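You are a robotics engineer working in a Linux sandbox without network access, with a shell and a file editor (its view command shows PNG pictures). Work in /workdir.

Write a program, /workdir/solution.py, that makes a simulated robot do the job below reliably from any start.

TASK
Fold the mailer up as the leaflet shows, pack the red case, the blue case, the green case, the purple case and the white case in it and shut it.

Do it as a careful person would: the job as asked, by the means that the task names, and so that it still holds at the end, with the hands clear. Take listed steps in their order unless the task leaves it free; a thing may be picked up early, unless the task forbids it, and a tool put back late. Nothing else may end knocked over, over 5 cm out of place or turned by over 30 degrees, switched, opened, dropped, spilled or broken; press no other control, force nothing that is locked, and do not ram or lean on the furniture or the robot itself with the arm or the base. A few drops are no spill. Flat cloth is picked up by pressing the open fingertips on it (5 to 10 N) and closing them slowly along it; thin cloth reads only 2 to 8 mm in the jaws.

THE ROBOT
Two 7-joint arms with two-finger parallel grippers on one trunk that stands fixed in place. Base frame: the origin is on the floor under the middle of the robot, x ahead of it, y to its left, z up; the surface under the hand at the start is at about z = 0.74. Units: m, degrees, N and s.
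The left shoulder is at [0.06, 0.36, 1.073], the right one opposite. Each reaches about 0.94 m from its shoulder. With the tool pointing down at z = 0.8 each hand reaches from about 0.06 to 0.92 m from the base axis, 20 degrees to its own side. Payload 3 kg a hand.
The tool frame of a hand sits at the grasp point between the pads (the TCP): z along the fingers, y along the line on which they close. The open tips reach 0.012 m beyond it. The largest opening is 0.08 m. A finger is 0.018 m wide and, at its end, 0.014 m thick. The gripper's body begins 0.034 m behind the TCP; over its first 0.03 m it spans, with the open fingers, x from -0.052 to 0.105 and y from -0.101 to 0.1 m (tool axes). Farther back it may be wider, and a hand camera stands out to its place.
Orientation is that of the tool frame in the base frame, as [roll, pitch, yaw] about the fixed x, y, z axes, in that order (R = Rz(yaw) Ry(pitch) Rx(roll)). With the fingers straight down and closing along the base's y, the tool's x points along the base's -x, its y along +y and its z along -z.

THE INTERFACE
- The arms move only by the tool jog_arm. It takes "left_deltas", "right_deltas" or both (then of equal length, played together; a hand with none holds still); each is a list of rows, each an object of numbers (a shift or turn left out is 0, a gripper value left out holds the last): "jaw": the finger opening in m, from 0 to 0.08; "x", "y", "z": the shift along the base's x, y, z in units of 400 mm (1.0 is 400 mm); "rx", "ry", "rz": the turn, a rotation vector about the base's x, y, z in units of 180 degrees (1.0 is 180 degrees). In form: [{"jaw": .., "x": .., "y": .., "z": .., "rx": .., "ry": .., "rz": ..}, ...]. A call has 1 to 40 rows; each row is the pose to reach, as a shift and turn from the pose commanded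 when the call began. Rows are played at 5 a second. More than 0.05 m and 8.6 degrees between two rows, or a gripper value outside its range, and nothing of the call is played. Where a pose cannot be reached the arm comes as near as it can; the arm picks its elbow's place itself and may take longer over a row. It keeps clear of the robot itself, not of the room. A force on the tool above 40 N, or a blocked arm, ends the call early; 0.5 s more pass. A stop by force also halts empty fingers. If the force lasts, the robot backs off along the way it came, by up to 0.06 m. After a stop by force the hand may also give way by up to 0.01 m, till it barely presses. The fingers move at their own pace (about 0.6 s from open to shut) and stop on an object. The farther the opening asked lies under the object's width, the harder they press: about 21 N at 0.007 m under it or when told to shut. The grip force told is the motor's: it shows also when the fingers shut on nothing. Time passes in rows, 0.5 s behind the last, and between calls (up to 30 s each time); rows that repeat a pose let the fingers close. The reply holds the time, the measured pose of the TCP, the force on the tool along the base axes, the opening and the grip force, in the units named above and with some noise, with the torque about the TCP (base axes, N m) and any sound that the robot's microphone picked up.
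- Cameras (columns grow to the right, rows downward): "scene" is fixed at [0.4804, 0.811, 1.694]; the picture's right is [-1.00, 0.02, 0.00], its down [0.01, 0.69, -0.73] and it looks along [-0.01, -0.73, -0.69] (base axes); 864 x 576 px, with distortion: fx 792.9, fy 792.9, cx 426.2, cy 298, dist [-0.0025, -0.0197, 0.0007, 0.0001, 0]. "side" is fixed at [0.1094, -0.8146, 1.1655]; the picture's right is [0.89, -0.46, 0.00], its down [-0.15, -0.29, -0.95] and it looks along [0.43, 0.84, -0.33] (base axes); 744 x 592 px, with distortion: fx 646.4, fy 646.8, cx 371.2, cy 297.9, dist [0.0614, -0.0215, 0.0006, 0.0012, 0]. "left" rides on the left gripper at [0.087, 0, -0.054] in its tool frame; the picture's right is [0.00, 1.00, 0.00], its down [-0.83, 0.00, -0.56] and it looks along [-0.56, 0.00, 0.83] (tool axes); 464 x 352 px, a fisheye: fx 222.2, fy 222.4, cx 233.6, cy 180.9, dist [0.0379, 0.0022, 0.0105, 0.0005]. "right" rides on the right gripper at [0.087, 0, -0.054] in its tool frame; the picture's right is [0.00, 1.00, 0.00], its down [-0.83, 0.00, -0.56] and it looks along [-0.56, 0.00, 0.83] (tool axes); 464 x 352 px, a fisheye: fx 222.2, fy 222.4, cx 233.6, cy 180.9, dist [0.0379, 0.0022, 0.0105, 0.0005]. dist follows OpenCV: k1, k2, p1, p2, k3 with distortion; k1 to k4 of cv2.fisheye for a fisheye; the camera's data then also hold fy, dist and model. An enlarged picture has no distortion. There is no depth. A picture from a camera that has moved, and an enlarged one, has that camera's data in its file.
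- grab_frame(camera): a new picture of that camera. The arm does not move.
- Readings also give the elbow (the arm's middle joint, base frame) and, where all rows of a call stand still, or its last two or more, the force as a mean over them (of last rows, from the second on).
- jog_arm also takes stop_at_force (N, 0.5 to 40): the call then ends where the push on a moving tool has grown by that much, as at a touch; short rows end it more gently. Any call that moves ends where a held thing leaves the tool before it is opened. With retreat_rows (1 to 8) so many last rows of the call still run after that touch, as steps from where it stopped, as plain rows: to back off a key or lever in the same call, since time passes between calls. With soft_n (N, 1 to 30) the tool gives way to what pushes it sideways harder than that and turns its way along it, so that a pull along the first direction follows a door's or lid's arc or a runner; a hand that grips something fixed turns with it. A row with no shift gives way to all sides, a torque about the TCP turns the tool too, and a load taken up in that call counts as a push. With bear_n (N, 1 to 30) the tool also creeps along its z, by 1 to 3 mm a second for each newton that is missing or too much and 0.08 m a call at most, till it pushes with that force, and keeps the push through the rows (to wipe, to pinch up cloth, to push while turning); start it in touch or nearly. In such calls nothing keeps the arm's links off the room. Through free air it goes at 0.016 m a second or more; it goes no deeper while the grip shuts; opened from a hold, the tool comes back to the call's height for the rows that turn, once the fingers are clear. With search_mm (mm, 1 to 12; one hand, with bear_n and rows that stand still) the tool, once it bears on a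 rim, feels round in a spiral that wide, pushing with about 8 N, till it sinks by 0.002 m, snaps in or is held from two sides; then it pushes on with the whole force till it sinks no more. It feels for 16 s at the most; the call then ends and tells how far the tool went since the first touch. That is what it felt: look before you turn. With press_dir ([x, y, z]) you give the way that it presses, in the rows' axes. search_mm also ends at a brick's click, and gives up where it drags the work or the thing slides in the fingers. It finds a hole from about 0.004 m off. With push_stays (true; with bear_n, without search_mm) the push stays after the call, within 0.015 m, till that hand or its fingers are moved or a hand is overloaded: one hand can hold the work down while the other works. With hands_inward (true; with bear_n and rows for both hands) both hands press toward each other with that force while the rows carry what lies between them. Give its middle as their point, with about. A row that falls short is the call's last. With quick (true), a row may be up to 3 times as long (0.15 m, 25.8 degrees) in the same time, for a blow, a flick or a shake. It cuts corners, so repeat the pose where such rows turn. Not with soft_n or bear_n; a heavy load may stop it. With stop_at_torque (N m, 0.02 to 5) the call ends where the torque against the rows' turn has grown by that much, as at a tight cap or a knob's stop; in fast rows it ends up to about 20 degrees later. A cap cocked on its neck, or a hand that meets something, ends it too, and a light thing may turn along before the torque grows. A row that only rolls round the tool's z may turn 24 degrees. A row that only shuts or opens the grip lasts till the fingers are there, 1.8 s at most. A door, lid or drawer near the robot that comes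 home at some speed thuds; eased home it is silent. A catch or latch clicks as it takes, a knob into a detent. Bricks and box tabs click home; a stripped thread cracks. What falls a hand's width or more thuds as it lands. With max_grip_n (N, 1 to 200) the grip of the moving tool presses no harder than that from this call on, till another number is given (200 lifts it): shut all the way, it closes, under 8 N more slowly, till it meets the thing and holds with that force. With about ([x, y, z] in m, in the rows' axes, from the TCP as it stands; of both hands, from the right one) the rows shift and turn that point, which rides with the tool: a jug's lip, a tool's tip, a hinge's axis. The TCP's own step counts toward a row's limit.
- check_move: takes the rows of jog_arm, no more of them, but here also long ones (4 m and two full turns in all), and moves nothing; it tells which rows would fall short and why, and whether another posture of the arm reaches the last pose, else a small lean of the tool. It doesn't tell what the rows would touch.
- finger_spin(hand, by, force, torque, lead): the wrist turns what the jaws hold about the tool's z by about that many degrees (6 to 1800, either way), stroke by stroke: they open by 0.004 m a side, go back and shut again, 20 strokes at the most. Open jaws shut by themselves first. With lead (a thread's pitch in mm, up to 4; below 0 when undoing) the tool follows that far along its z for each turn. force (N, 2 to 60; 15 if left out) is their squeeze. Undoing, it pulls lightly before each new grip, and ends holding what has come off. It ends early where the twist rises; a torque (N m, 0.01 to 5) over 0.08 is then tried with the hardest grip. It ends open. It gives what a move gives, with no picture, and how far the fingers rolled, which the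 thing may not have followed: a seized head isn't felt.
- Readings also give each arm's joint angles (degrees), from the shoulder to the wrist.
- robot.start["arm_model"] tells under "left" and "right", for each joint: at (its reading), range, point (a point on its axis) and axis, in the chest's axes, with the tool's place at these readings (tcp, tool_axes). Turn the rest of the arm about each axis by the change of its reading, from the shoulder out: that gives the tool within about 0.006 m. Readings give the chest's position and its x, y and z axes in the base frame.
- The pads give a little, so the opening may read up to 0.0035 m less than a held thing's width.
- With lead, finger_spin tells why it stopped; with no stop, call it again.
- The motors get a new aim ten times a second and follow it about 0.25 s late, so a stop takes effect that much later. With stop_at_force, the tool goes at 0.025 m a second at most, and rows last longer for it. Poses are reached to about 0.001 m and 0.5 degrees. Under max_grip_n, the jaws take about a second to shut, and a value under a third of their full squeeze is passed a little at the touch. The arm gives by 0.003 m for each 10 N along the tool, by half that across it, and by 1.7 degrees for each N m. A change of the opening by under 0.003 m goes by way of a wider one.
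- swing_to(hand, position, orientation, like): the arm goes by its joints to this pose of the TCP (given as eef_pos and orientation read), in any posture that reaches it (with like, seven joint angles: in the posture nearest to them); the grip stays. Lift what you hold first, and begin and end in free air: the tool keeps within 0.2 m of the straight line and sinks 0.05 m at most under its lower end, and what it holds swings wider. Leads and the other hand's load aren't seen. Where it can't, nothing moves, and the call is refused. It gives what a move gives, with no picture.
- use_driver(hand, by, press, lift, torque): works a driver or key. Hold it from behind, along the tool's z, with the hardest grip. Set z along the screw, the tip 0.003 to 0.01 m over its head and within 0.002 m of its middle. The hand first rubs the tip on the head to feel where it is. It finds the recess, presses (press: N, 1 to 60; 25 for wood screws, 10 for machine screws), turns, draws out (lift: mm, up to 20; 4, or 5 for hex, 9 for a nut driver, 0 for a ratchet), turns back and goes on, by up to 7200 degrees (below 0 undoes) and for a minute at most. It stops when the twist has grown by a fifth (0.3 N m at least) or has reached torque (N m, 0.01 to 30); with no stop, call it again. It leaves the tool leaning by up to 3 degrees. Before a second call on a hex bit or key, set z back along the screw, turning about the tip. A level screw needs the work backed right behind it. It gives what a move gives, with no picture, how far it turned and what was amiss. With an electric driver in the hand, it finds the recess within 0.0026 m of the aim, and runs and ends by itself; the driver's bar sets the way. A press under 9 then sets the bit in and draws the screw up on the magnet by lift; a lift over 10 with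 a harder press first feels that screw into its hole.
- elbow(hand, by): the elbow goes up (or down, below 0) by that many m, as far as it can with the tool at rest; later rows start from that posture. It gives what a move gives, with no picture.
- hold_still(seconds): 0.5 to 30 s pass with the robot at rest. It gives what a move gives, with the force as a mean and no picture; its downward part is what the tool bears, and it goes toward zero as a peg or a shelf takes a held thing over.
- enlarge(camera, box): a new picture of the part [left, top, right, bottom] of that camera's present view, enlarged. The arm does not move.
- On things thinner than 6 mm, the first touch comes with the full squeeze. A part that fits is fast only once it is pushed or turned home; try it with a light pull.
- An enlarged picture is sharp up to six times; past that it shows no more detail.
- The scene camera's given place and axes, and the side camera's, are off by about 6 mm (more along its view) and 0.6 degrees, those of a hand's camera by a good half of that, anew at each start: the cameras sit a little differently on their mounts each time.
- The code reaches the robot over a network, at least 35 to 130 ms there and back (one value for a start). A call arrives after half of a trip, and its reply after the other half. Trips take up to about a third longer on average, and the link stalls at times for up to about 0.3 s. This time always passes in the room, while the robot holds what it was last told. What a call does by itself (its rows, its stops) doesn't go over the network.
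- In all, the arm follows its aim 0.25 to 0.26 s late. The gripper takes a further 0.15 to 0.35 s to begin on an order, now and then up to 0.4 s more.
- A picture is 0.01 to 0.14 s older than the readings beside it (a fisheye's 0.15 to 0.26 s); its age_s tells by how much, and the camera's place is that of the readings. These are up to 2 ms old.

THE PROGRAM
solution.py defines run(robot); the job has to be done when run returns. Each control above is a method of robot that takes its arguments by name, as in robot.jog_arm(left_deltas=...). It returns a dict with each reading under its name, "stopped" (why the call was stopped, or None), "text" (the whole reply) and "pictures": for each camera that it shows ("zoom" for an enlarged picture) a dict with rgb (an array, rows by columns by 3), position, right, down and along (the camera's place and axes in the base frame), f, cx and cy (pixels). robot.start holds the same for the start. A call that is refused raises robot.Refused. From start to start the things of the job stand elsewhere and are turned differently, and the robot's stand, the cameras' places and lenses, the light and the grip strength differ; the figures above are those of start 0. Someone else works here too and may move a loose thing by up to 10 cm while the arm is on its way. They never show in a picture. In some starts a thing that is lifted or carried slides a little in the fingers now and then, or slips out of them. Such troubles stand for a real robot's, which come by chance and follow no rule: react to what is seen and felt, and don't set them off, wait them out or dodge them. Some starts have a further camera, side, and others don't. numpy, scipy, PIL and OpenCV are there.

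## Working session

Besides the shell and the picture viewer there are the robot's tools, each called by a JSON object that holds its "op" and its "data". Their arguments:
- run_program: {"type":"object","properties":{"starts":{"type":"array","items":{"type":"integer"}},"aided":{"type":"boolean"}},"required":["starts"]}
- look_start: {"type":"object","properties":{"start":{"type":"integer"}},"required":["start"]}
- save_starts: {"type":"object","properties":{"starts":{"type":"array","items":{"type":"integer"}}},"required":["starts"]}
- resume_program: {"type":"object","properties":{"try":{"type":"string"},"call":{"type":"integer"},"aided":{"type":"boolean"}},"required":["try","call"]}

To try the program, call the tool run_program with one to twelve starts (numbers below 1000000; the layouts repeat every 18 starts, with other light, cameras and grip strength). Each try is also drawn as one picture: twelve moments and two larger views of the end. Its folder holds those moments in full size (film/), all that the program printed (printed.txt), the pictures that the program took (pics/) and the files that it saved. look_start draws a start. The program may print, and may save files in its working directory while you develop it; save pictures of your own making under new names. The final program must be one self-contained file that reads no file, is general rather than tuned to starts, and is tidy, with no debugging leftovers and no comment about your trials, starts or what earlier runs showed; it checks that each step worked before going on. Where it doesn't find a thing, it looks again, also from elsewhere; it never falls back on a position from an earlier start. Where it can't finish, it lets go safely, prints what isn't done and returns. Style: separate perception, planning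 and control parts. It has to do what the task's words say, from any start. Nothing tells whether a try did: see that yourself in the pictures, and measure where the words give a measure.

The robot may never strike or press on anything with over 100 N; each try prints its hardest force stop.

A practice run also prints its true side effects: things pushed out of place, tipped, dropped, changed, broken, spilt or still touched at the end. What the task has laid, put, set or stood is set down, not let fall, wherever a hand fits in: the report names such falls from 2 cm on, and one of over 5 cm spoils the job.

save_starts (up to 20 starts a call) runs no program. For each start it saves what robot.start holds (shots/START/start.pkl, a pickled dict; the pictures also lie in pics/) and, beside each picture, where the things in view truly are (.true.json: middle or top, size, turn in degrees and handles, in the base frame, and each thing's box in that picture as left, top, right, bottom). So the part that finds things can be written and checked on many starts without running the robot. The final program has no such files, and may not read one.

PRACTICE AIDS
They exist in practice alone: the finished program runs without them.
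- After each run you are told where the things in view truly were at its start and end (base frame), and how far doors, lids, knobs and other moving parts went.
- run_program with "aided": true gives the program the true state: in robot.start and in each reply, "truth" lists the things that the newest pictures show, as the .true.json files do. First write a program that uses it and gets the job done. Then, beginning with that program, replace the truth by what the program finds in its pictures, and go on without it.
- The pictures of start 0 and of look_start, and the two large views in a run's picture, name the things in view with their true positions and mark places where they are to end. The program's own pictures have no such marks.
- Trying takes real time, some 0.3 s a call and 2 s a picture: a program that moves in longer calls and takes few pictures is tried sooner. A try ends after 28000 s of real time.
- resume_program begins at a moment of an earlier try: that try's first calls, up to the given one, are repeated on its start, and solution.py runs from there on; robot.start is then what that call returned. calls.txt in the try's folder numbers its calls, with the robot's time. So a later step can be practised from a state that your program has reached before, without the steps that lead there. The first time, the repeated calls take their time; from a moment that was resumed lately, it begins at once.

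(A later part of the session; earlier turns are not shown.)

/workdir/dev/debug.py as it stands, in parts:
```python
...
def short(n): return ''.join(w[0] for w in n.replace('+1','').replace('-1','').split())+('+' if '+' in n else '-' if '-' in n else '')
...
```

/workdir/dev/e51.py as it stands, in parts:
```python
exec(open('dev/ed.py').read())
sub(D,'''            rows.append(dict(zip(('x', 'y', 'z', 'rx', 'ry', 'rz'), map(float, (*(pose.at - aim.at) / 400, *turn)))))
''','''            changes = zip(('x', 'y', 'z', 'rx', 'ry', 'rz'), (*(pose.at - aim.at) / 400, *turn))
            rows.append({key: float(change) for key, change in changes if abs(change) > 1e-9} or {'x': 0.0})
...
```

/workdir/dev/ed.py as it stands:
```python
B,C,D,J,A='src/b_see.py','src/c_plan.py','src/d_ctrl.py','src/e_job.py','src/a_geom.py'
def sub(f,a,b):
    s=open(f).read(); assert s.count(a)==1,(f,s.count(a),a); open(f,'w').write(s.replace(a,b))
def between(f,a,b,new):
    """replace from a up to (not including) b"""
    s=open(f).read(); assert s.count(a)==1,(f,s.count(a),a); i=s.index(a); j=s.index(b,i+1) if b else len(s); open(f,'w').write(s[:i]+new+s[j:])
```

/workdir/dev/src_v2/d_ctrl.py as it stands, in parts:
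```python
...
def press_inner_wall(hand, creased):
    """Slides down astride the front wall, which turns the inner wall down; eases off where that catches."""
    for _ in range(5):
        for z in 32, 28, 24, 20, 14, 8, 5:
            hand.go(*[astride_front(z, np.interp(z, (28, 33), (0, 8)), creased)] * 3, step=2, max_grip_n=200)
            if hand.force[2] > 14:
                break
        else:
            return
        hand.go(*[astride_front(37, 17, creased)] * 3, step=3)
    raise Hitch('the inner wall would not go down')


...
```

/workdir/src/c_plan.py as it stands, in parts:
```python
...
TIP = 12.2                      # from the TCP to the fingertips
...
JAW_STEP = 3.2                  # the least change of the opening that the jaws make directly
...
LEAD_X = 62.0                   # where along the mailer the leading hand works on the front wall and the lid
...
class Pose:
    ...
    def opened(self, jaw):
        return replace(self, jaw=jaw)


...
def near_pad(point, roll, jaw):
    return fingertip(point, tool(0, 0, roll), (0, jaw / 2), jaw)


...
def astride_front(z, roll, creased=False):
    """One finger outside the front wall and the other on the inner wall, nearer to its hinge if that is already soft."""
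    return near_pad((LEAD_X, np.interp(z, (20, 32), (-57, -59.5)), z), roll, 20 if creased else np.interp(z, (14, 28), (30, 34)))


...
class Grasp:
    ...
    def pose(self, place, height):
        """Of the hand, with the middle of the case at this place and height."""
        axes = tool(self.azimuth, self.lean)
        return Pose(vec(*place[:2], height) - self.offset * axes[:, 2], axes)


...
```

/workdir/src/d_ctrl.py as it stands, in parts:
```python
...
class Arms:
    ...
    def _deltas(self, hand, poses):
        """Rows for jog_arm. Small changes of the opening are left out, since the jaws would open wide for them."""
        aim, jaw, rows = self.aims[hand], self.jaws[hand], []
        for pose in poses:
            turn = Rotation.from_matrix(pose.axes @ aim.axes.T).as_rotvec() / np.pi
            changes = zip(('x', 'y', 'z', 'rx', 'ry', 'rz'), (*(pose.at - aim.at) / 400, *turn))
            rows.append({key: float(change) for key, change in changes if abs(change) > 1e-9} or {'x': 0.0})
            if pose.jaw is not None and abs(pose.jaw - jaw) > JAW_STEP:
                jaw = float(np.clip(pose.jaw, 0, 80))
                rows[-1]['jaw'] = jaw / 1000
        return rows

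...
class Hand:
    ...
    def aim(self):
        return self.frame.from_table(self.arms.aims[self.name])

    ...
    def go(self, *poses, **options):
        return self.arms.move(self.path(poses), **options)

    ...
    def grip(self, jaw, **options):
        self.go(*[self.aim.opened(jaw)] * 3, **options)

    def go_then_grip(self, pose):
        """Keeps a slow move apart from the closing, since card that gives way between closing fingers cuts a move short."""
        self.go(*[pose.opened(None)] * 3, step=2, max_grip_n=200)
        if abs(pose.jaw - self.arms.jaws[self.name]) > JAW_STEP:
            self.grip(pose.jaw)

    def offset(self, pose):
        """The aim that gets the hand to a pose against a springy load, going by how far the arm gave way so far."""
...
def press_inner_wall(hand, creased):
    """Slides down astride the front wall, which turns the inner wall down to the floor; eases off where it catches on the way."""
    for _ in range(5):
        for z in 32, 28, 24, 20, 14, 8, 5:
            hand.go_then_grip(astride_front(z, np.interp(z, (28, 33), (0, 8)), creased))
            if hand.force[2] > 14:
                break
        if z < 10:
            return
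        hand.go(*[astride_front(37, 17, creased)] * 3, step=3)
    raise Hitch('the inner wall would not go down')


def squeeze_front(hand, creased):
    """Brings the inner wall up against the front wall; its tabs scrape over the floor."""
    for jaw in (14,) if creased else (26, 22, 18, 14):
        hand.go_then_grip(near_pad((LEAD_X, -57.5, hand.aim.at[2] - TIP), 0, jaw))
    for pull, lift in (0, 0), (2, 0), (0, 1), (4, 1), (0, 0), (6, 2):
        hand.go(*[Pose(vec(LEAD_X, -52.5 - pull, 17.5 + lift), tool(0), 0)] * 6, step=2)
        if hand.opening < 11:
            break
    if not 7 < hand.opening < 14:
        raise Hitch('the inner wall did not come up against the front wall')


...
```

```bash
cd /workdir; cat src/c_plan.py
```

```text
# ======================================================================================================================
# Planning
# ======================================================================================================================

TIP = 12.2                      # from the TCP to the fingertips
FINGER_WIDTH, FINGER_DEPTH = 18.4, 14.7
JAW_STEP = 3.2                  # the least change of the opening that the jaws make directly
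SHOULDER = {'left': vec(60, 360), 'right': vec(60, -360)}
AZIMUTH = {'left': 115.0, 'right': 245.0}       # middle of the directions in which a hand can point its camera side
AZIMUTH_RANGE = 130.0
REACH = 792.0                   # from the shoulder, fingers down
ELBOW_UP, ELBOW_OUT = 10.0, 70.0                # angles of the upper arm's joint; an elbow that is out keeps the wrists apart
TRAVEL_HEIGHT = 170.0
GRIP_OFFSET = 9.0               # from the TCP to the middle of a held case
LIFT = 48.5                     # a carried case clears the walls, and has not far to fall if it slips
LEAD_X = 62.0                   # where along the mailer the leading hand works on the front wall and the lid
SLOTS = np.array([(46, 27), (46, -17), (-46, 27), (-46, -17), (0, 5)], float)


@dataclass
class Pose:
    """Place and axes of a tool, and the opening to go with them (None keeps it)."""
    at: np.ndarray
    axes: np.ndarray
    jaw: float = None

    def shifted(self, x=0.0, y=0.0, z=0.0):
        return replace(self, at=self.at + (x, y, z))

    def at_height(self, z):
        return replace(self, at=vec(*self.at[:2], z))

    def opened(self, jaw):
        return replace(self, jaw=jaw)


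class Frame:
    """A frame on the table. A mirrored one lets either hand play the part that is written for the mailer's +x side."""

    def __init__(self, pose=(0, 0, 0), side=1):
        self.origin = vec(pose[0], pose[1], 0)
        self.turn, self.flip = rot('z', pose[2]) @ np.diag([side, 1, 1]), np.diag([1, side, 1])

    def to_table(self, pose):
        return Pose(self.origin + self.turn @ pose.at, self.turn @ pose.axes @ self.flip, pose.jaw)

    def from_table(self, pose):
        return Pose(self.turn.T @ (pose.at - self.origin), self.turn.T @ pose.axes @ self.flip, pose.jaw)


def tool(azimuth, lean=0.0, roll=0.0):
    """Fingers down with the camera toward `azimuth`; the hand leans toward its camera and rolls about that direction."""
    return rot('z', azimuth) @ np.diag([1.0, -1, -1]) @ rot('y', -lean) @ rot('x', roll)


def fingertip(point, axes, offset, jaw):
    """The pose that puts a spot at the end of the fingers (`offset` along the tool's x and y) on a point."""
    return Pose(vec(*point) - axes @ (*offset, TIP), axes, jaw)


def blade(point, jaw=0.0):
    """Pushing with the narrow face of the shut fingers that looks away from the camera."""
    return fingertip(point, tool(0, -1, 0.6), (-FINGER_WIDTH / 2, 0), jaw)


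def far_pad(point, roll, jaw):
    """Working with the pad of the finger on the lid's side; the hand stands beside the mailer."""
    return fingertip(point, tool(0, 0, roll), (0, -jaw / 2), jaw)


def near_pad(point, roll, jaw):
    return fingertip(point, tool(0, 0, roll), (0, jaw / 2), jaw)


def interpolate(hand, start, end, shares):
    """Poses between two others; the hand turns the way round that its wrist allows."""
    azimuths = [AZIMUTH[hand] + wrap(bearing(pose.axes[:, 0]) - AZIMUTH[hand]) for pose in (start, end)]
    first, last = (rot('z', -azimuth) @ pose.axes for azimuth, pose in zip(azimuths, (start, end)))
    tilt = Rotation.from_matrix(first.T @ last).as_rotvec()
    return [Pose(start.at + (end.at - start.at) * share,
                 rot('z', np.interp(share, (0, 1), azimuths)) @ first @ Rotation.from_rotvec(tilt * share).as_matrix(), end.jaw)
            for share in shares]


def angle_between(first, second):
    return np.degrees(Rotation.from_matrix(first.axes.T @ second.axes).magnitude())


def rows_along(starts, paths, step, turn):
    """Cuts the hands' paths into equally many rows of at most `step` mm and `turn` degrees."""
    rows, last = {hand: [] for hand in paths}, dict(starts)
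    for k in range(max(map(len, paths.values()))):
        goals = {hand: path[min(k, len(path) - 1)] for hand, path in paths.items()}
        count = 1
        for hand, goal in goals.items():
            quarters = interpolate(hand, last[hand], goal, np.linspace(0, 1, 5))
            angle = 4 * max(map(angle_between, quarters, quarters[1:]))
            count = max(count, int(np.ceil(max(np.linalg.norm(goal.at - last[hand].at) / step, angle / turn) - 1e-6)))
        for hand, goal in goals.items():
            rows[hand] += interpolate(hand, last[hand], goal, np.arange(1, count + 1) / count)
        last = goals
    return rows


def steps(start, end, step):
    """Evenly spaced values after `start` up to `end`."""
    return np.linspace(start, end, int(np.ceil(abs(end - start) / step)) + 1)[1:]


# ---- Paths of the fingers on the card, in the mailer frame ----

def folding_tip(angle, length):
    """Distance from the hinge and height of a fingertip that holds a panel at an angle, 9 mm inside its free edge."""
    if angle <= 90:
        out, height = (0, CARD / 2) + length * heading(angle) + CARD / 2 * heading(angle - 90)
        return vec(out, max(height - 9, 1.2))
    return (0, CARD / 2) + (length - 9) * heading(angle) + CARD / 2 * heading(angle - 90)


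def ear_push(angle, end):
    """A corner of the shut fingers low against the front (end -1) or back (end 1) ear of a standing side; it rolls, not slides."""
    along, normal = heading(-90 - angle), heading(-angle)
    corner = vec(FINGER_WIDTH / 2 if angle > 90 else -FINGER_WIDTH / 2, FINGER_DEPTH)
    distance = np.interp(angle, (0, 25), (28, 39)) - FINGER_WIDTH * (angle > 90)
    x, y = (96.5, -53.5) + distance * along + CARD / 2 * normal - corner
    return fingertip((x, -end * y, 12), tool(0, 2), (0, 0), 0)


def front_point(wall, top, inner, distance):
    """(y, z) on the outer face of the inner wall, `distance` from its hinge, with the front's three folds at these angles."""
    point, direction = vec(-56.5, CARD / 2), 180
    for fold, length in (wall, 36.8), (top, 7.2), (inner, distance):
        direction -= fold
        point = point + length * heading(direction)
    return point + CARD / 2 * heading(direction + 90)


def front_push(wall, top, inner, force=0.0):
    """The back of the far finger against the front, near its free edge, pressing along the front wall with that force."""
    upright = wall + top + inner > 90
    point = front_point(wall, top, inner, 26) + (2, 0) if upright else front_point(wall, top, inner, 37) + (1, -11)
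    return fingertip((LEAD_X, *point + force * heading(-wall) / (1.3, 2.5)), tool(0, 0, np.interp(wall, (0, 60), (15, 10))), (0, -27), 28)


def front_wall_push(wall, jaw=80.0):
    """The near pad against the front wall; the far finger stays high over an inner wall that is already bent."""
    y, z = (-56.5, CARD / 2) + 36.8 * heading(180 - wall) + CARD / 2 * heading(270 - wall)
    return near_pad((LEAD_X, y + 2, z - 6), 40, jaw)


def astride_front(z, roll, creased=False):
    """One finger outside the front wall and the other on the inner wall, nearer to its hinge if that is already soft."""
    return near_pad((LEAD_X, np.interp(z, (20, 32), (-57, -59.5)), z), roll, 20 if creased else np.interp(z, (14, 28), (30, 34)))


FLAP_HINGE, FLAP_LENGTH, FLAP_STAND = 197.3, 28.2, 40.0


def flap_pinch(point, squeeze=None, sink=0.0, give=0.0):
    """The near finger stands on the lid while the far pad is at a point (out from the flap's hinge, up)."""
    out, up = point
    raised = 13 if up > CARD else 0
    span = vec(out + FLAP_STAND + raised, up - CARD)
    jaw = np.linalg.norm(span) - raised
    pose = far_pad((40, FLAP_HINGE + out, up - sink), bearing(span), jaw)
    return Pose(pose.at, rot('x', give) @ pose.axes, None if squeeze is None else jaw - squeeze)


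def flap_tip(angle):
    """Where the far pad's end has to be to hold the flap at an angle."""
    edge = point = (0, CARD / 2) + FLAP_LENGTH * heading(angle) + CARD / 2 * heading(angle - 90)
    for _ in range(4):
        roll = bearing(point + (FLAP_STAND + 13, -CARD))
        point = edge - 9 * heading(max(angle, roll + 90))
        point[1] = max(point[1], 0.5)
    return point


def lid_point(wall, lid, short=0.0):
    """(y, z) on the lid's outer face, `short` of its nose, with the back wall and the lid folded by these angles."""
    return (56.5, CARD / 2) + 37.5 * heading(wall) + (103.3 - short) * heading(wall + lid) + CARD / 2 * heading(wall + lid - 90)


def nose_lift(wall):
    """The far pad behind the lid's nose, raising the back wall from the flat."""
    slope = wall + min(13, wall)
    y, z = lid_point(wall, slope - wall) - 2.5 * np.clip((80 - wall) / 50, 0, 1) * heading(slope)
    return far_pad((LEAD_X, y, z - 11), np.interp(wall, (3, 15), (-10, 0)), 80)


LID_LEAN, LID_SHORT = 35.0, 41.0        # how the hand that shuts the lid leans back, and how far from the nose it presses
TUCK_GAPE = 25.0                        # how far open the lid stands while the flap is bent under


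def from_behind(point, lean, corner=-1):
    """The front (-1) or back (1) edge of the shut fingertips on a point (y, z) in the middle of the mailer."""
    return fingertip((0, *point), tool(90, lean), (corner * FINGER_WIDTH / 2, 0), 0)


def from_front(point, lean):
    """The inner edges of the open fingertips on a point (y, z), to both sides of the middle of the mailer."""
    return fingertip((0, *point), tool(-90, lean), (-FINGER_WIDTH / 2, 0), 80)


def front_stop(y):
    """Fingers against the front wall, with the gripper's body clear of the flap's arc."""
    return from_front((-57.9 + y, 32), 45)


def lid_swing(wall, lid):
    """The fingers push the lid's nose while the lid leans back, and move down the lid as it comes upright."""
    slope = wall + lid
    lean = np.interp(slope, (45, 90), (0, LID_LEAN))
    nose = lid_point(wall, lid) - np.interp(slope, (40, 70), (2.5, 0)) * heading(slope)
    return from_behind(nose - np.interp(slope, (70, 95), (11, LID_SHORT)) * heading(max(slope, 90 - lean)), lean)


def lid_press(gape):
    """The fingertips roll on the lid, which stands `gape` degrees open, from their front edge to their back edge."""
    rolled = gape < LID_LEAN
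    return from_behind(lid_point(90, 90 - gape, LID_SHORT + FINGER_WIDTH * rolled), LID_LEAN, 1 if rolled else -1)


def flap_push(gape, flap, distance):
    """The fingers hold the flap folded by `flap`, at that distance from its hinge."""
    way = 180 - gape + flap
    hinge = lid_point(90, 90 - gape) + CARD / 2 * (heading(way - 90) - heading(90 - gape))
    return from_front(hinge + distance * heading(way), 25)


# ---- Room on the table ----

SIDES_ROOM, EARS_ROOM = rectangle(-165, 165, -32, 32), rectangle(-142, 142, -114, 114)
STATION_ROOM = mirrored([(118, -140), (118, 95), (160, 112), (160, 198), (90, 262)])
PIVOT = vec(0, 43)              # middle of the flat blank
FINGER_PRINT = np.array([(x, s * y) for x in (-11, 0, 11) for y in (26, 37, 48) for s in (1, -1)])
HAND_PRINT = np.array([(x, y) for x in (-36, 0, 36) for y in (-101, -50, 50, 101)] + [(x, y) for x in (-52, 70, 105) for y in (-50, 0, 50)])
CAMERA_PRINT = np.array([(x, y) for x in range(-30, 136, 15) for y in range(-45, 46, 15)])      # of a hand that leans to and fro


def clearance(grid, mask):
    """Distance of each cell from the marked ones."""
    return ndimage.distance_transform_edt(~mask) * grid.cell if mask.any() else np.full(grid.shape, 1000.0)


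def stretch(hand, points):
    return np.linalg.norm(points - SHOULDER[hand], axis=-1)


def hand_at(pose, side):
    """The hand that is on this side of a mailer."""
    return 'left' if side * heading(pose[2])[1] > 0 else 'right'


def other_hand(hand):
    return 'left' if hand == 'right' else 'right'


def lead_side(pose):
    """The side of the mailer whose hand reaches the flap more easily."""
    return min((1, -1), key=lambda side: stretch(hand_at(pose, side), placed((40 * side, 210), pose)))


def choose_station(table, mailer):
    """A pose at the near edge, with the mailer's front hanging over it and room for the hands on both sides."""
    room = clearance(table.grid, ~table.free & (table.depth(table.grid.points) > 15))
    outline = np.concatenate([np.linspace(a, b, 6) for a, b in zip(STATION_ROOM[1:-2], STATION_ROOM[2:-1])])

    def cost(pose):
        cramped = np.clip(95 - table.grid.value(room, placed(outline, pose)), 0, None).mean()
        needs = [(side, (65 * side, 155)) for side in (1, -1)] + [(lead_side(pose), (25 * lead_side(pose), 215))]
        farthest = max(stretch(hand_at(pose, side), placed(point, pose)) for side, point in needs)
        return (cramped + max(0, farthest - REACH + 15) + 0.03 * np.linalg.norm(pose[:2] - mailer.pose[:2])
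                - 0.1 * table.depth(pose[:2]))

    places = itertools.product((85, 74), np.arange(-250, 251, 5))
    return min((vec(*placed(place, table.edge), table.edge[2] - 90) for place in places), key=cost)


@dataclass
class Slide:
    """How a hand that pinches a side wall moves the mailer."""
    hand: str
    grip: Pose              # in the mailer frame
    poses: list             # of the mailer

    def swept(self, mailer):
        return [faces[0] for pose in self.poses for faces in mailer.moved(pose).faces().values()]


def plan_slide(start, goal):
    """The mailer turns about its middle while that goes straight; the hand is the one whose wrist allows the turn."""
    options = []
    ends = np.array([placed(PIVOT, start), placed(PIVOT, goal)])
    for turn in wrap(goal[2] - start[2]) + vec(0, 360, -360):
        for hand, side, azimuth in itertools.product(SHOULDER, (1, -1), (90, -90)):
            first = wrap(start[2] + azimuth - AZIMUTH[hand])
            twist = max(abs(first), abs(first + turn))
            farthest = max(stretch(hand, placed((96.5 * side, 0), pose)) for pose in (start, goal))
            cost = abs(turn) + 0.2 * farthest + 0.3 * abs(wrap(goal[2] + azimuth - 180)) + 20 * max(0, twist - AZIMUTH_RANGE)
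            options.append((cost, turn, hand, side, azimuth))
    _, turn, hand, side, azimuth = min(options)
    poses = []
    for share in steps(0, 1, 1 / max(abs(turn) / 5, np.linalg.norm(ends[1] - ends[0]) / 12, 1)):
        yaw = start[2] + turn * share
        poses.append(vec(*placed(-PIVOT, (*(ends[0] + (ends[1] - ends[0]) * share), yaw)), yaw))
    return Slide(hand, Pose(vec(98 * side, 0, 28), tool(azimuth)), poses)


@dataclass
class Grasp:
    hand: str
    azimuth: float
    lean: float = 0.0
    offset: float = GRIP_OFFSET
    jaw: float = 52.0

    def pose(self, place, height):
        """Of the hand, with the middle of the case at this place and height."""
        axes = tool(self.azimuth, self.lean)
        return Pose(vec(*place[:2], height) - self.offset * axes[:, 2], axes)


class Obstacles:
    """What a hand that grips a case has to keep clear of, and the grips (x, y, azimuth) that have failed."""

    def __init__(self, table, mailer, cases, failures):
        self.grid = grid = table.grid
        self.mailer, self.failures = mailer, failures
        panels = [np.concatenate(pair) for pair in mailer.faces().values()]
        self.solids = [(cv2.convexHull(np.float32(panel[:, :2]))[:, 0], panel[:, 2].max()) for panel in panels]
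        self.solids += [(case.outline(), case.top()) for case in cases]
        self.low, self.tall = clearance(grid, grid.mask(self.above(9))), clearance(grid, grid.mask(self.above(50)))
        self.unknown = ndimage.gaussian_filter((~table.free & (table.depth(grid.points) > 15)).astype(float), 3)

    def above(self, height):
        return [outline for outline, top in self.solids if top > height]

    def clash(self, outline, height):
        """How deep the things that reach above a height cut into an outline."""
        return max([0, *(overlap(outline, other) for other in self.above(height))])

    def jam(self, case, grasp, margin=0.0):
        """How deep things reach into the strip that the fingers sweep as they close. Each failed grip there counts too."""
        strip = rectangle(-1, 1, -1, 1) * (FINGER_WIDTH / 2 + margin, grasp.jaw / 2 + FINGER_DEPTH + margin)
        failed = sum(np.linalg.norm(grip[:2] - case.pose[:2]) < 12 and abs(wrap(grip[2] - grasp.azimuth, 180)) < 20
                     for grip in self.failures)
        return self.clash(placed(strip, (*case.pose[:2], grasp.azimuth)), case.height + grasp.offset - TIP - 1) + 2 * failed

    def crowding(self, place, azimuth):
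        fingers, hand = (placed(points, (*place, azimuth)) for points in (FINGER_PRINT, HAND_PRINT))
        value = self.grid.value
        return (60 * np.clip(5 - value(self.low, fingers), 0, None).mean() + 150 * value(self.unknown, fingers).mean()
                + 60 * np.clip(10 - value(self.tall, hand), 0, None).mean() + 60 * value(self.unknown, hand).mean())

    def hemming(self, place, azimuth):
        """How much is in the way of a hand that rolls a case over."""
        low = placed(CAMERA_PRINT, (*place, azimuth))
        return self.crowding(place, azimuth) + 3 * ((self.grid.value(self.low, low) < 10) + self.grid.value(self.unknown, low)).sum()


def possible_grasps(case, mailer, hand):
    """In the mailer the jaws open less. A case on its side can be taken by its top alone, above its neighbours."""
    play = 10 if mailer.holds(case.pose) else 15
    return [Grasp(hand, azimuth, 0, offset, np.ptp(case.outline() @ heading(azimuth + 90)) + play)
            for azimuth in case.pose[2] + vec(0, 90, 180, 270) for offset in (GRIP_OFFSET, GRIP_OFFSET + 13 * case.tipped())]


def choose_grasp(case, obstacles):
    """The least crowded way to grip a case, and its cost. Beyond its reach a hand leans back toward its shoulder."""
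    options = []
    place = case.pose[:2]
    for grasp in (grasp for hand in SHOULDER for grasp in possible_grasps(case, obstacles.mailer, hand)):
        distance = stretch(grasp.hand, place)
        gain = 3 * max(heading(grasp.azimuth) @ (SHOULDER[grasp.hand] - place) / distance, 0.01)
        lean = max(0, distance - REACH) / gain
        twist = abs(wrap(grasp.azimuth - AZIMUTH[grasp.hand]))
        slant = abs(heading(2 * case.tilt)[1] * heading(grasp.azimuth - case.pose[2])[1])
        cost = (40 * obstacles.jam(case, grasp) + obstacles.crowding(place, grasp.azimuth) + 80 * slant + grasp.offset
                + 0.1 * distance + 0.08 * abs(wrap(grasp.azimuth - 180))
                + 3 * lean + 50 * max(0, lean - 15) + 20 * max(0, twist - AZIMUTH_RANGE))
        options.append((cost, replace(grasp, lean=min(lean, 15))))
    return min(options, key=lambda option: option[0])[::-1]


def choose_drag(case, hand, obstacles):
    """A short shift over the floor that gives the fingers room round a case that is hemmed in."""
    def cost(shift):
        halfway, moved = (replace(case, pose=case.pose + (*share * shift, 0)) for share in (0.5, 1))
        jam = min(obstacles.jam(moved, grasp, 3) for grasp in possible_grasps(moved, obstacles.mailer, hand)[:4])
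        return 10 * jam + 4 * sum(obstacles.clash(one.outline(), 20) for one in (halfway, moved)) + np.linalg.norm(shift)

    return min((length * heading(obstacles.mailer.pose[2] + way) for length in range(10, 51, 5) for way in range(0, 360, 15)), key=cost)


def choose_parking(table, case, hand, obstacles, reserved):
    """A place near a case that the work will not need, and the grasp in which to set it down; None if there is none."""
    grid = table.grid
    good = (clearance(grid, ~table.free) > 28) & (reserved > 34) & (obstacles.low > 45) & (stretch(hand, grid.points) < REACH - 25)
    spots = grid.points[::3, ::3][good[::3, ::3]]
    spots = spots[np.argsort(np.linalg.norm(spots - case.pose[:2], axis=1))[:300]]

    def cost(option):
        spot, azimuth = option
        return (obstacles.crowding(spot, azimuth) + 0.1 * np.linalg.norm(spot - case.pose[:2])
                + 0.4 * (max(0, 70 - grid.value(obstacles.low, spot[None])[0]) + max(0, 50 - grid.value(reserved, spot[None])[0])))

    azimuths = table.edge[2] + vec(180, 90 if hand == 'left' else 270)
    return min(itertools.product(spots, azimuths), key=cost, default=None)


def choose_rolling_place(mailer, obstacles):
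    """A place beside the mailer and a hand that has the room and the reach to lean to and fro there."""
    def cost(option):
        hand, spot = option
        place = placed(spot, mailer.pose)
        strain = abs(stretch(hand, place) - 625)
        return (obstacles.hemming(place, mailer.pose[2] - 90) + 0.02 * strain + max(0, strain - 85)
                + 0.05 * abs(abs(spot[0]) - 185) - 0.03 * spot[1])

    spots = itertools.product((*range(150, 231, 10), *range(-230, -149, 10)), range(10, 61, 10))
    hand, spot = min(itertools.product(SHOULDER, spots), key=cost)
    return hand, placed(spot, mailer.pose)


def plan_roll(hand, case, place, azimuth):
    """Poses in which to pick up a case and to set it down on an edge, tipped so far that it settles on its next face."""
    turned = azimuth + wrap(case.pose[2] - azimuth, 90)
    return Grasp(hand, turned, -28, 17).pose(case.pose, case.height), Grasp(hand, azimuth, 33, 17).pose(place, 21.5)


def lies_packed(mailer, case):
    return (case.merit > 0 and case.lies_flat() and min(abs(mailer.local(case.pose) - slot).max() for slot in SLOTS) < 7
            and abs(wrap(case.pose[2] - mailer.pose[2], 90)) < 12)


def fouls_lid(mailer, case):
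    """Whether a case in the mailer stands where the flap or a wing has to go down."""
    x, y = mailer.local(case.outline()).T
    return y.min() < -43 or abs(x).max() > 84


def choose_slot(taken, near):
    """The nearest free slot, corners first, edged away from the places that are taken. All are in the mailer frame."""
    def gap(place):
        return min([44, *(abs(place - other).max() for other in taken)])

    slot = min((slot for slot in SLOTS if gap(slot) > 25), key=lambda slot: (not slot[0], np.linalg.norm(slot - near)))
    return slot + max(itertools.product(range(-4, 5), range(-2, 5)), key=lambda shift: gap(slot + shift) - 0.3 * np.hypot(*shift))


def way_round_lid(mailer, place, hand):
    """Points on the way from a place to the open mailer that keep a low hand clear of the raised lid."""
    x, y = mailer.local(place)
    lane = np.copysign(165, x)
    sideways = abs(x) < 165 and y > 60
    if sideways and y > 240 and stretch(hand, placed((lane, y), mailer.pose)) > REACH - 10:
        lane = min(lane, -lane, key=lambda lane: stretch(hand, placed((lane, y), mailer.pose)))
    points = [(lane, y)] * int(sideways) + [(lane, 20)] * int(y > 30 and not mailer.holds(place))
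    return [placed(point, mailer.pose) for point in points]
```

```bash
cd /workdir; cat dev/jw.py; python3 dev/jw.py 107; python3 dev/jw.py 099; ls runs | tail -20
```

```text
import glob,re,sys
for f in sorted(glob.glob('runs/*/log.txt')):
    if int(f[5:8])<int(sys.argv[1]): continue
    o=[]
    for l in open(f):
        m=re.match(r'\d+ \d+s (?:go_then_grip<)?(press_inner_wall|squeeze_front|grip<go_then)',l); j=re.search(r' j(-?[\d.]+)/(-?\d+)',l)
        if m and j:
            L=re.search(r'LEFT\d+|passed|held thing left',l)
            o.append(f"{m[1][0]}{float(j[1]):.0f}/{j[2]}"+(f'*{L[0][4:]}' if L else ''))
    if o: print(f[5:-8].replace('_start',':'),' '.join(o[3:22]))
107:100 p34/0 p34/0 g32/3 p32/3 p31/2 s31/2*4 g27/3*3 s27/2 g24/9 s24/6 g22/13 s22/12 g18/14 s9/27
107:108 p34/0 p34/1 g30/2 p31/8 p31/8 s30/0*4 g26/0 s27/4 g25/22 s25/22 g24/41 s24/41 g24/40 s24/40 s24/39 s24/39 s24/38 s24/38 s23/37
107:110 p34/0 p34/0 g32/5 p31/4 p31/2 s31/2*3 s31/2 g27/3 s27/2 g25/11 s24/10 g23/18 s22/15 g19/17 s9/28
107:37 p34/0 p34/0 g31/4 p30/2*5 p30/1 p30/2 s30/2 g26/1*3 s27/2 g23/11 s23/11 g20/16 s19/8 g15/5 s9/35
107:54 p34/1 p34/1 g30/3 p30/2 p30/2 s31/2*3 s30/1 g27/1*3 s27/2 g23/9 s23/9 g20/13 s19/12 g14/0*3 s9/34
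107:64 p34/0 p34/0 g23/8*3 p45/1 p31/8 s31/2*3 s31/2 g27/2 s27/3 g24/11 s24/10 g21/14 s21/13 g16/12 s9/27
100:108 p34/0 p30/1 p31/2 p30/2 s26/0*3 s23/7 s20/17 s15/9 s9/44
100:110 p34/0 p31/4 p31/3 p31/3 s40/1*3 s24/8 s23/17 s19/19 s9/28
105:110 p21/4 p21/4 p22/6 s22/6 g20/24 s20/22 s19/22 s19/22 s19/22 s19/28 s17/25 p20/0 p20/1 p21/2 p21/1 p20/2 p21/4 p22/5 s22/4
106:108 p20/2 p20/2 p20/1 p20/1 p20/2 p20/1 p20/2 p20/2 p20/1 p20/1 s20/2 g14/0*3 s9/44
107:100 p34/0 p34/0 g32/3 p32/3 p31/2 s31/2*4 g27/3*3 s27/2 g24/9 s24/6 g22/13 s22/12 g18/14 s9/27
107:108 p34/0 p34/1 g30/2 p31/8 p31/8 s30/0*4 g26/0 s27/4 g25/22 s25/22 g24/41 s24/41 g24/40 s24/40 s24/39 s24/39 s24/38 s24/38 s23/37
107:110 p34/0 p34/0 g32/5 p31/4 p31/2 s31/2*3 s31/2 g27/3 s27/2 g25/11 s24/10 g23/18 s22/15 g19/17 s9/28
107:37 p34/0 p34/0 g31/4 p30/2*5 p30/1 p30/2 s30/2 g26/1*3 s27/2 g23/11 s23/11 g20/16 s19/8 g15/5 s9/35
107:54 p34/1 p34/1 g30/3 p30/2 p30/2 s31/2*3 s30/1 g27/1*3 s27/2 g23/9 s23/9 g20/13 s19/12 g14/0*3 s9/34
107:64 p34/0 p34/0 g23/8*3 p45/1 p31/8 s31/2*3 s31/2 g27/2 s27/3 g24/11 s24/10 g21/14 s21/13 g16/12 s9/27
099_start112
099_start113
099_start114
099_start115
099_start116
099_start117
100_start108
100_start110
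101_start110
102_start108
103_start110
104_start110
105_start110
106_start108
107_start100
107_start108
107_start110
107_start37
107_start54
107_start64
```

```bash
cd /workdir; cat lg; cat mk; cat dev/debug.py
```

```text
#!/bin/bash
# lg run [stage-regex] : log of stages; lg run : summary
for d in /workdir/runs/$1*; do echo "== $(basename $d)"
if [ -z "$2" ]; then grep -E '^#### (FAILED|END|CRASH)|PRINT|  mailer|TRUE|passed its|blocked|leant|out of reach|OOR|heard: .*thud|^ *File|Error' $d/log.txt | cut -c1-200
else awk -v p="^#### ($2) " '/^####/{on=($0~p)} on' $d/log.txt | grep -vE "${3:-travel|_cross|lift:}" | sed -E "s/stopped in row ([0-9]+) .*held thing left.*/LEFT\1/" | cut -c1-170; fi; done
#!/usr/bin/env python3
"""mk final | mk dev [last] | mk dev last run first [extra.py]"""
import sys,glob,pickle,zlib,base64
src=''.join(open(f).read() for f in sorted(glob.glob('/workdir/src/[a-e]_*.py')))
a=sys.argv[1:]; extra=''.join(open(x).read() for x in a if x.endswith('.py')); a=[x for x in a if not x.endswith('.py')]
if a[0]=='dev':
    last=int(a[1]) if len(a)>1 else 8; first=0; st=None
    if len(a)>2:
        d=glob.glob('/workdir/runs/'+a[2]+'*')[0]; first=int(a[3]); S=pickle.load(open(d+'/states.pkl','rb'))[first]
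        st=base64.b64encode(zlib.compress(pickle.dumps(S))).decode(); print('resume',d,'call',S['n'])
    src+=open('/workdir/dev/debug.py').read()+f'FIRST,LAST,STATE={first},{last},{st!r}\n'+extra
compile(src,'solution.py','exec'); open('/workdir/solution.py','w').write(src)


# ---------------- development wrapper ----------------
import pickle, sys, base64, time, traceback
np.set_printoptions(precision=1, suppress=True, linewidth=220)
LOG=open('log.txt','w')
def log(*a): print(*a,file=LOG); LOG.flush()
TN={'front wall':'front wall','wall top':'wall top','inner wall':'inner wall','back wall':'back wall','lid':'lid','flap':'lid flap'}
for _s,_w in ((1,'right'),(-1,'left')):
    TN.update({f'side{_s:+}':_w+' side',f'front ear{_s:+}':_w+' front ear',f'back ear{_s:+}':_w+' back ear',f'wing{_s:+}':_w+' lid wing'})
def short(n): return ''.join(w[0] for w in n.replace('+1','').replace('-1','').split())+('+' if '+' in n else '-' if '-' in n else '')
class Spy:
    def __init__(s,robot,n=0):
        s.r=robot; s.Refused=robot.Refused; s.n=n; s.T={}; s.now={}; s.job=None; s.last={}; s.t=0
        s.start=robot.start
        if 'left_eef_pos' not in s.start: s.start=robot.hold_still(seconds=.5); s.n+=1
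        s.take(s.start)
    def take(s,r):
        s.now={t['name']:t for t in r.get('truth') or []}; s.T.update(s.now); s.t=r.get('time',s.t)
    def truth(s):
        m=s.T.get('mailer')
        if not m: return None
        return Mailer(vec(*np.array(m['centre'][:2])*1000,m['yaw']),{k:s.T['mailer '+v]['now'] for k,v in TN.items() if 'mailer '+v in s.T})
    def __getattr__(s,name):
        def call(**kw):
            r=getattr(s.r,name)(**kw); s.n+=1; s.take(r)
            if 'time' not in r: return r
            f=sys._getframe(1); names=[]; fr=None
            while f:
                c=f.f_code.co_name; o=f.f_locals.get('self')
                if isinstance(o,Hand) and fr is None: fr=o.frame
                if c not in ('move','go','run','attempt','call','<lambda>','action') and f.f_code.co_filename==Job.look.__code__.co_filename: names.append(c)
                f=f.f_back
            fr=fr or (Frame(s.job.mailer.pose) if s.job and s.job.mailer else Frame())
            o=f"{s.n} {s.t:.0f}s {'<'.join(names[:2])}"
            for h in SHOULDER:
                if h+'_deltas' in kw or np.linalg.norm(r[h+'_wrist_force'])>2.5:
                    p=fr.turn.T@(np.array(r[h+'_eef_pos'])*1000-TABLE_Z*UP-fr.origin); F=fr.turn.T@np.array(r.get(h+'_mean force',r[h+'_wrist_force']))
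                    o+=f" |{h[0]} {p[0]:.0f},{p[1]:.1f},{p[2]:.1f} F{F[0]:.0f},{F[1]:.0f},{F[2]:.0f} j{r[h+'_opening']*1000:.1f}/{r[h+'_grasp_force']:.0f}" if h+'_deltas' in kw else f" |{h[0]} y{p[1]:.1f} F{np.linalg.norm(F):.0f}"
            if 'move_case' in names or 'drag_case' in names:
                h=[h for h in SHOULDER if h+'_deltas' in kw][0]; tcp=np.array(r[h+'_eef_pos'])*1000; R=Rotation.from_euler('xyz',r[h+'_orientation'],degrees=True).as_matrix()
                cs=[t for n_,t in s.T.items() if n_.endswith(' case')]
                if cs:
                    t=min(cs,key=lambda t:np.linalg.norm(np.array(t['centre'])*1000-tcp)); o+=f" {t['name'][0]}{((np.array(t['centre'])*1000-tcp)@R).round().astype(int)} t{t.get('tilt')}"
            if name=='swing_to' or 'other arm' in r['text']: o+=' J'+str([np.round(r[h+'_joint angles']).astype(int).tolist() for h in SHOULDER])
            m=s.truth()
            if m:
                ch={k:v for k,v in m.folds.items() if abs(v-s.last.get(k,0))>=2}; s.last.update(ch)
                o+=' | '+' '.join(f'{short(k)}={v:.0f}' for k,v in ch.items())
                if 'pose' not in s.last or np.abs(wrap(m.pose-s.last['pose'])).max()>1.5 or abs(s.T['mailer']['tilt']-s.last['tilt'])>1.5:
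                    s.last['pose']=m.pose; s.last['tilt']=s.T['mailer']['tilt']; q=fr.turn.T@(vec(*m.pose[:2],0)-fr.origin); o+=f" M{q[0]:.1f},{q[1]:.1f},{m.pose[2]:.0f} t{s.last['tilt']}"
            extra=[l.replace('out of reach, approached as far as the arm can','OOR').replace('the force on the tool passed its limit','passed its').replace('(the readings are from after the stop); the commanded pose is now the measured one','')[:130] for l in r['text'].split('\n') if l.strip() and not l.startswith(('left_','right_','time:','chest','left joints','right joints','stops so far'))]
            extra=[re.sub(r'stopped in row (\d+) .*held thing left.*',r'LEFT\1',l) for l in extra]; extra=['touch' if 'as much as was asked' in l else l for l in extra]
            log(o,*extra); return r
        return call
    def snap(s,name,cam='side',at=(0,0,30),size=300):
        try: c=s.r.grab_frame(camera=cam)['pictures'][cam]
        except s.Refused: cam='scene'; c=s.r.grab_frame(camera=cam)['pictures'][cam]
        m=s.truth() or s.job.mailer; d=vec(*placed(at[:2],m.pose),at[2]+TABLE_Z)/1000-c['position']; z=d@c['along']
        u=c['cx']+c['f']*(d@c['right'])/z; v=c['cy']+c['f']*(d@c['down'])/z
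        H,W=c['rgb'].shape[:2]; w=c['f']*size/2000/z; hh=w*H/W; u=np.clip(u,w,W-w); v=np.clip(v,hh,H-hh)
        im=np.ascontiguousarray(s.r.enlarge(camera=cam,box=[int(u-w),int(v-hh),int(u+w),int(v+hh)])['pictures']['zoom']['rgb'][...,::-1]); s.n+=2
        cv2.putText(im,name,(5,22),0,0.7,(0,255,255),2); cv2.imwrite(f's_{s.n:03d}.png',im)
TRUE_FOLDS=False; SPY=None; VIEWS=[]
_view=Arms.view
def view(self,hand):
    v=_view(self,hand); VIEWS.append(dict(n=SPY.n,hand=hand,pic={k:x for k,x in v.picture.items()},opening=self.opening(hand),mount=v.mount,grey=v.grey,T=dict(SPY.T),guess=SPY.job.mailer and (SPY.job.mailer.pose,SPY.job.mailer.folds))); return v
Arms.view=view
_refit=refit_mailer
def refit_mailer(views,guess,unsure,turn):
    t=time.process_time(); f=_refit(views,guess,unsure,turn); m=SPY.truth(); o=f'  FIT {len(views)}v matched {f.matched:.2f} cpu {time.process_time()-t:.1f}'
    if m: o+=f' err {wrap(f.mailer.pose-m.pose)} '+' '.join(f"{short(k)}={v:.0f}/{m.folds.get(k,-99):.0f}" for k,v in f.mailer.folds.items() if k in unsure or abs(v-m.folds.get(k,0))>6)
    else: o+=f' {f.mailer.pose} '+' '.join(f"{short(k)}={f.mailer.folds[k]:.0f}" for k in unsure)
    if m and TRUE_FOLDS: f.mailer.folds.update({k:max(0,m.folds[k]) for k in f.mailer.folds if k in m.folds}); f.matched=max(f.matched,.61)
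    log(o); return f
_find=find_cases
def find_cases(views,names,centre,reach,*a,**k):
    F=_find(views,names,centre,reach,*a,**k); o=''
    for n in names:
        t=SPY.T.get(n+' case'); c=F.get(n)
        if c is None:
            if len(views)!=2: o+=f' {n}:none'
        elif t:
            e=np.linalg.norm(c.pose[:2]-np.array(t['centre'][:2])*1000); a_=wrap(c.pose[2]-t['yaw'],90)
            if e>3 or abs(a_)>4 or len(views)==1: o+=f' {n}:{c.pose[:2].round()} m{c.merit:.2f} e{e:.1f} a{a_:.0f}'
    if o: log('  CASES',o)
    return F
_fb=fit_block
def fit_block(views,mailer,name,places):
    b=_fb(views,mailer,name,places); t=SPY.T.get(name+' case')
    log('  BLOCK',name,b and f'{b.pose.round()} h{b.height:.0f} tilt {b.tilt:.0f} m{b.merit:.2f}',*([f"true tilt {t['tilt']} z{t['centre'][2]*1000-740:.0f} err {(vec(*b.pose[:2],b.height+740)-np.array(t['centre'])*1000).round()} at {SPY.job.mailer.local(np.array(t['centre'])*1000).round()}"] if t and b else []))
    return b
_print=print
def print(*a,**k):
    _print(*a,**k)
    if 'file' not in k: _print('  PRINT',*a,file=LOG)
def state(job):
    plain=lambda o:{k:v for k,v in vars(o).items()}
    t=job.table
    return dict(mailer=job.mailer and plain(job.mailer),cases={n:plain(c) for n,c in job.cases.items()},packed=dict(job.packed),
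        table=t and (np.packbits(t.free),t.edge),mounts=job.arms.mounts,greys=job.arms.greys,n=SPY.n,
        rest={k:v for k,v in vars(job).items() if k not in ('arms','mailer','cases','packed','table')})
def restore(job,S):
    job.mailer=Mailer(**S['mailer']); job.cases={n:Case(**c) for n,c in S['cases'].items()}; job.packed=S['packed']
    g=Grid((200,-600),(1100,600),3.0); job.table=Table(g,np.unpackbits(S['table'][0])[:g.shape[0]*g.shape[1]].reshape(g.shape).astype(bool),S['table'][1])
    job.arms.mounts=S['mounts']; job.arms.greys=S['greys']; vars(job).update(S['rest'])
def run(robot):
    global SPY
    import zlib
    S=STATE and pickle.loads(zlib.decompress(base64.b64decode(STATE)))
    SPY=Spy(robot,S['n'] if S else 0); SPY.job=job=Job(SPY); states={}
    if S: restore(job,S)
    try:
        for k,(name,stage) in list(enumerate(job.stages()))[FIRST:LAST+1]:
            states[k]=state(job); log(f'#### {k} {name} (call {SPY.n}, {SPY.t:.0f} s)'); stage()
            if k==0: log('  mailer',job.mailer.pose,'edge',job.table.edge,'station',job.station,'lead',lead_side(job.station))
        states[LAST+1]=state(job); log('#### END',SPY.n,f'{SPY.t:.0f} s')
    except (Unfinished,Hitch) as e:
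        log('#### FAILED',e); print('FAILED',e); job.let_go()
    except Exception:
        log('#### CRASH',traceback.format_exc()); raise
    finally:
        pickle.dump(states,open('states.pkl','wb')); pickle.dump(VIEWS,open('views.pkl','wb'))
        m=SPY.truth()
        if m: log('  TRUE clicks',job.arms.clicks,' '.join(f'{short(k)}={v:.0f}' for k,v in m.folds.items()),'|',' '.join(f"{n[0]}{Frame(m.pose).from_table(Pose(np.array(SPY.T[n+' case']['centre'])*1000-740*UP,np.eye(3))).at.round()}t{SPY.T[n+' case']['tilt']}" for n in CASES if n+' case' in SPY.T))
```

```bash
cd /workdir; cat > dev/e52.py <<'EOF'
exec(open('dev/ed.py').read())
sub(D,"""            changes = zip(('x', 'y', 'z', 'rx', 'ry', 'rz'), (*(pose.at - aim.at) / 400, *turn))
            rows.append({key: float(change) for key, change in changes if abs(change) > 1e-9} or {'x': 0.0})
""","""            rows.append(dict(zip(('x', 'y', 'z', 'rx', 'ry', 'rz'), map(float, (*(pose.at - aim.at) / 400, *turn)))))
""")
sub(D,'''    def go_then_grip(self, pose):
        """Keeps a slow move apart from the closing, since card that gives way between closing fingers cuts a move short."""
        self.go(*[pose.opened(None)] * 3, step=2, max_grip_n=200)
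        if abs(pose.jaw - self.arms.jaws[self.name]) > JAW_STEP:
            self.grip(pose.jaw)

''','')
sub(D,"hand.go_then_grip(astride_front(z, np.interp(z, (28, 33), (0, 8)), creased))","hand.go(*[astride_front(z, np.interp(z, (28, 33), (0, 8)), creased)] * 3, step=2, max_grip_n=200)")
sub(D,"hand.go_then_grip(near_pad((LEAD_X, -57.5, hand.aim.at[2] - TIP), 0, jaw))","hand.go(*[near_pad((LEAD_X, -57.5, hand.aim.at[2] - TIP), 0, jaw)] * 3)")
EOF
python3 dev/e52.py; diff -r src dev/src_v2; ls runs | head -20; ls runs/00[1-3]*/ runs/00[1-3]*/pics | head -60; ls pics v x show 2>/dev/null | head -40
```

```text
diff -r src/b_see.py dev/src_v2/b_see.py
247c247
<                   for top, inner in ((0, 0), (25, 0), (50, 0), (70, 0), (57, 25), (55, 45), (48, 65), (82, 97))]
---
>                   for top, inner in ((0, 0), (25, 0), (50, 0), (70, 0), (55, 45), (82, 97))]
diff -r src/c_plan.py dev/src_v2/c_plan.py
9d8
< JAW_STEP = 3.2                  # the least change of the opening that the jaws make directly
diff -r src/d_ctrl.py dev/src_v2/d_ctrl.py
97c97
<             if pose.jaw is not None and abs(pose.jaw - jaw) > JAW_STEP:
---
>             if pose.jaw is not None and abs(pose.jaw - jaw) > 3.2:
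381c381
<     """Slides down astride the front wall, which turns the inner wall down to the floor; eases off where it catches on the way."""
---
>     """Slides down astride the front wall, which turns the inner wall down; eases off where that catches."""
387c387
<         if z < 10:
---
>         else:
396c396
<         hand.go(*[near_pad((LEAD_X, -57.5, hand.aim.at[2] - TIP), 0, jaw)] * 3)
---
>         hand.go(*[near_pad((LEAD_X, -57.5, 5), 0, jaw)] * 3)
453c453
<         if pose.jaw < jaw - JAW_STEP or angle == top:
---
>         if pose.jaw < jaw - 3.2 or angle == top:
diff -r src/e_job.py dev/src_v2/e_job.py
225d224
<             helper.hold_down(13)
231c230
<         self.attempt(action, folds, lambda: self.fold('front wall') > 80, 7)
---
>         self.attempt(action, folds, lambda: self.fold('front wall') > 80, 5)
002_start7
003_start4
004_start4
005_start4
006_start4
007_start4
008_start4
009_start4
010_start4
011_start4
012_start4
013_start4
014_start4
015_start4
016_start4
017_start4
018_start4
019_start4
020_start4
021_start4
runs/002_start7/:
calls.txt
film.png
pics
printed.txt
solution.py

runs/002_start7/pics:
001_zoom.png
002_zoom.png
003_zoom.png
005_zoom.png

runs/003_start4/:
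calls.txt
film.png
log.txt
printed.txt
s_01.png
s_02.png
s_03.png
s_04.png
s_05.png
solution.py
show

pics:

v:
m.png
rect.png
scenes0.png
scenes1.png
scenes2.png

x:
d1.py
f1.py
lk.py
near.py
near2.py
```

View /workdir/runs/002_start7/pics/001_zoom.png

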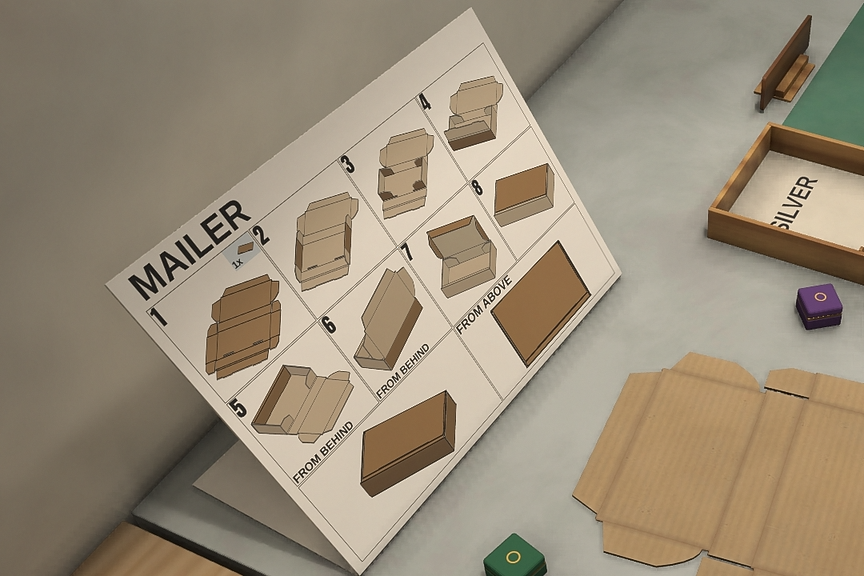

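View /workdir/runs/002_start7/pics/002_zoom.png

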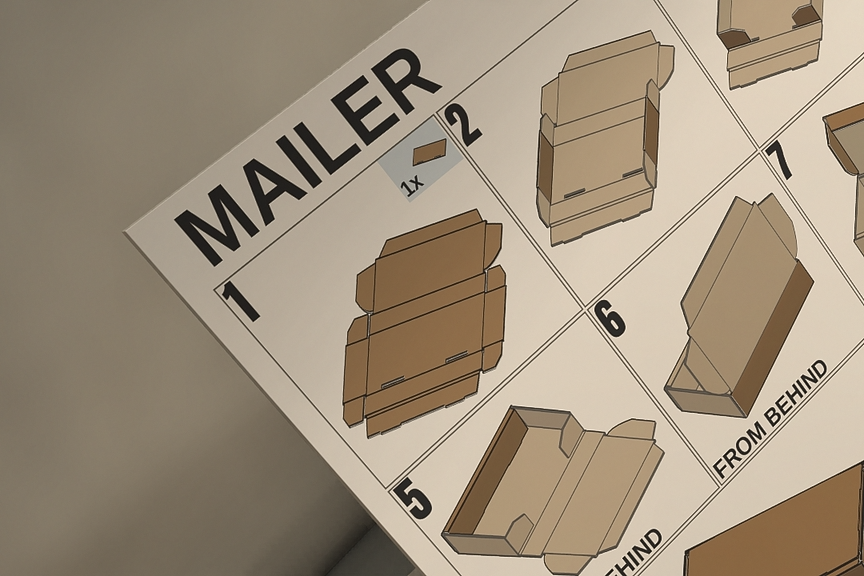

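```bash
cd /workdir; ./mk dev 4
```

```text
(no output)
```

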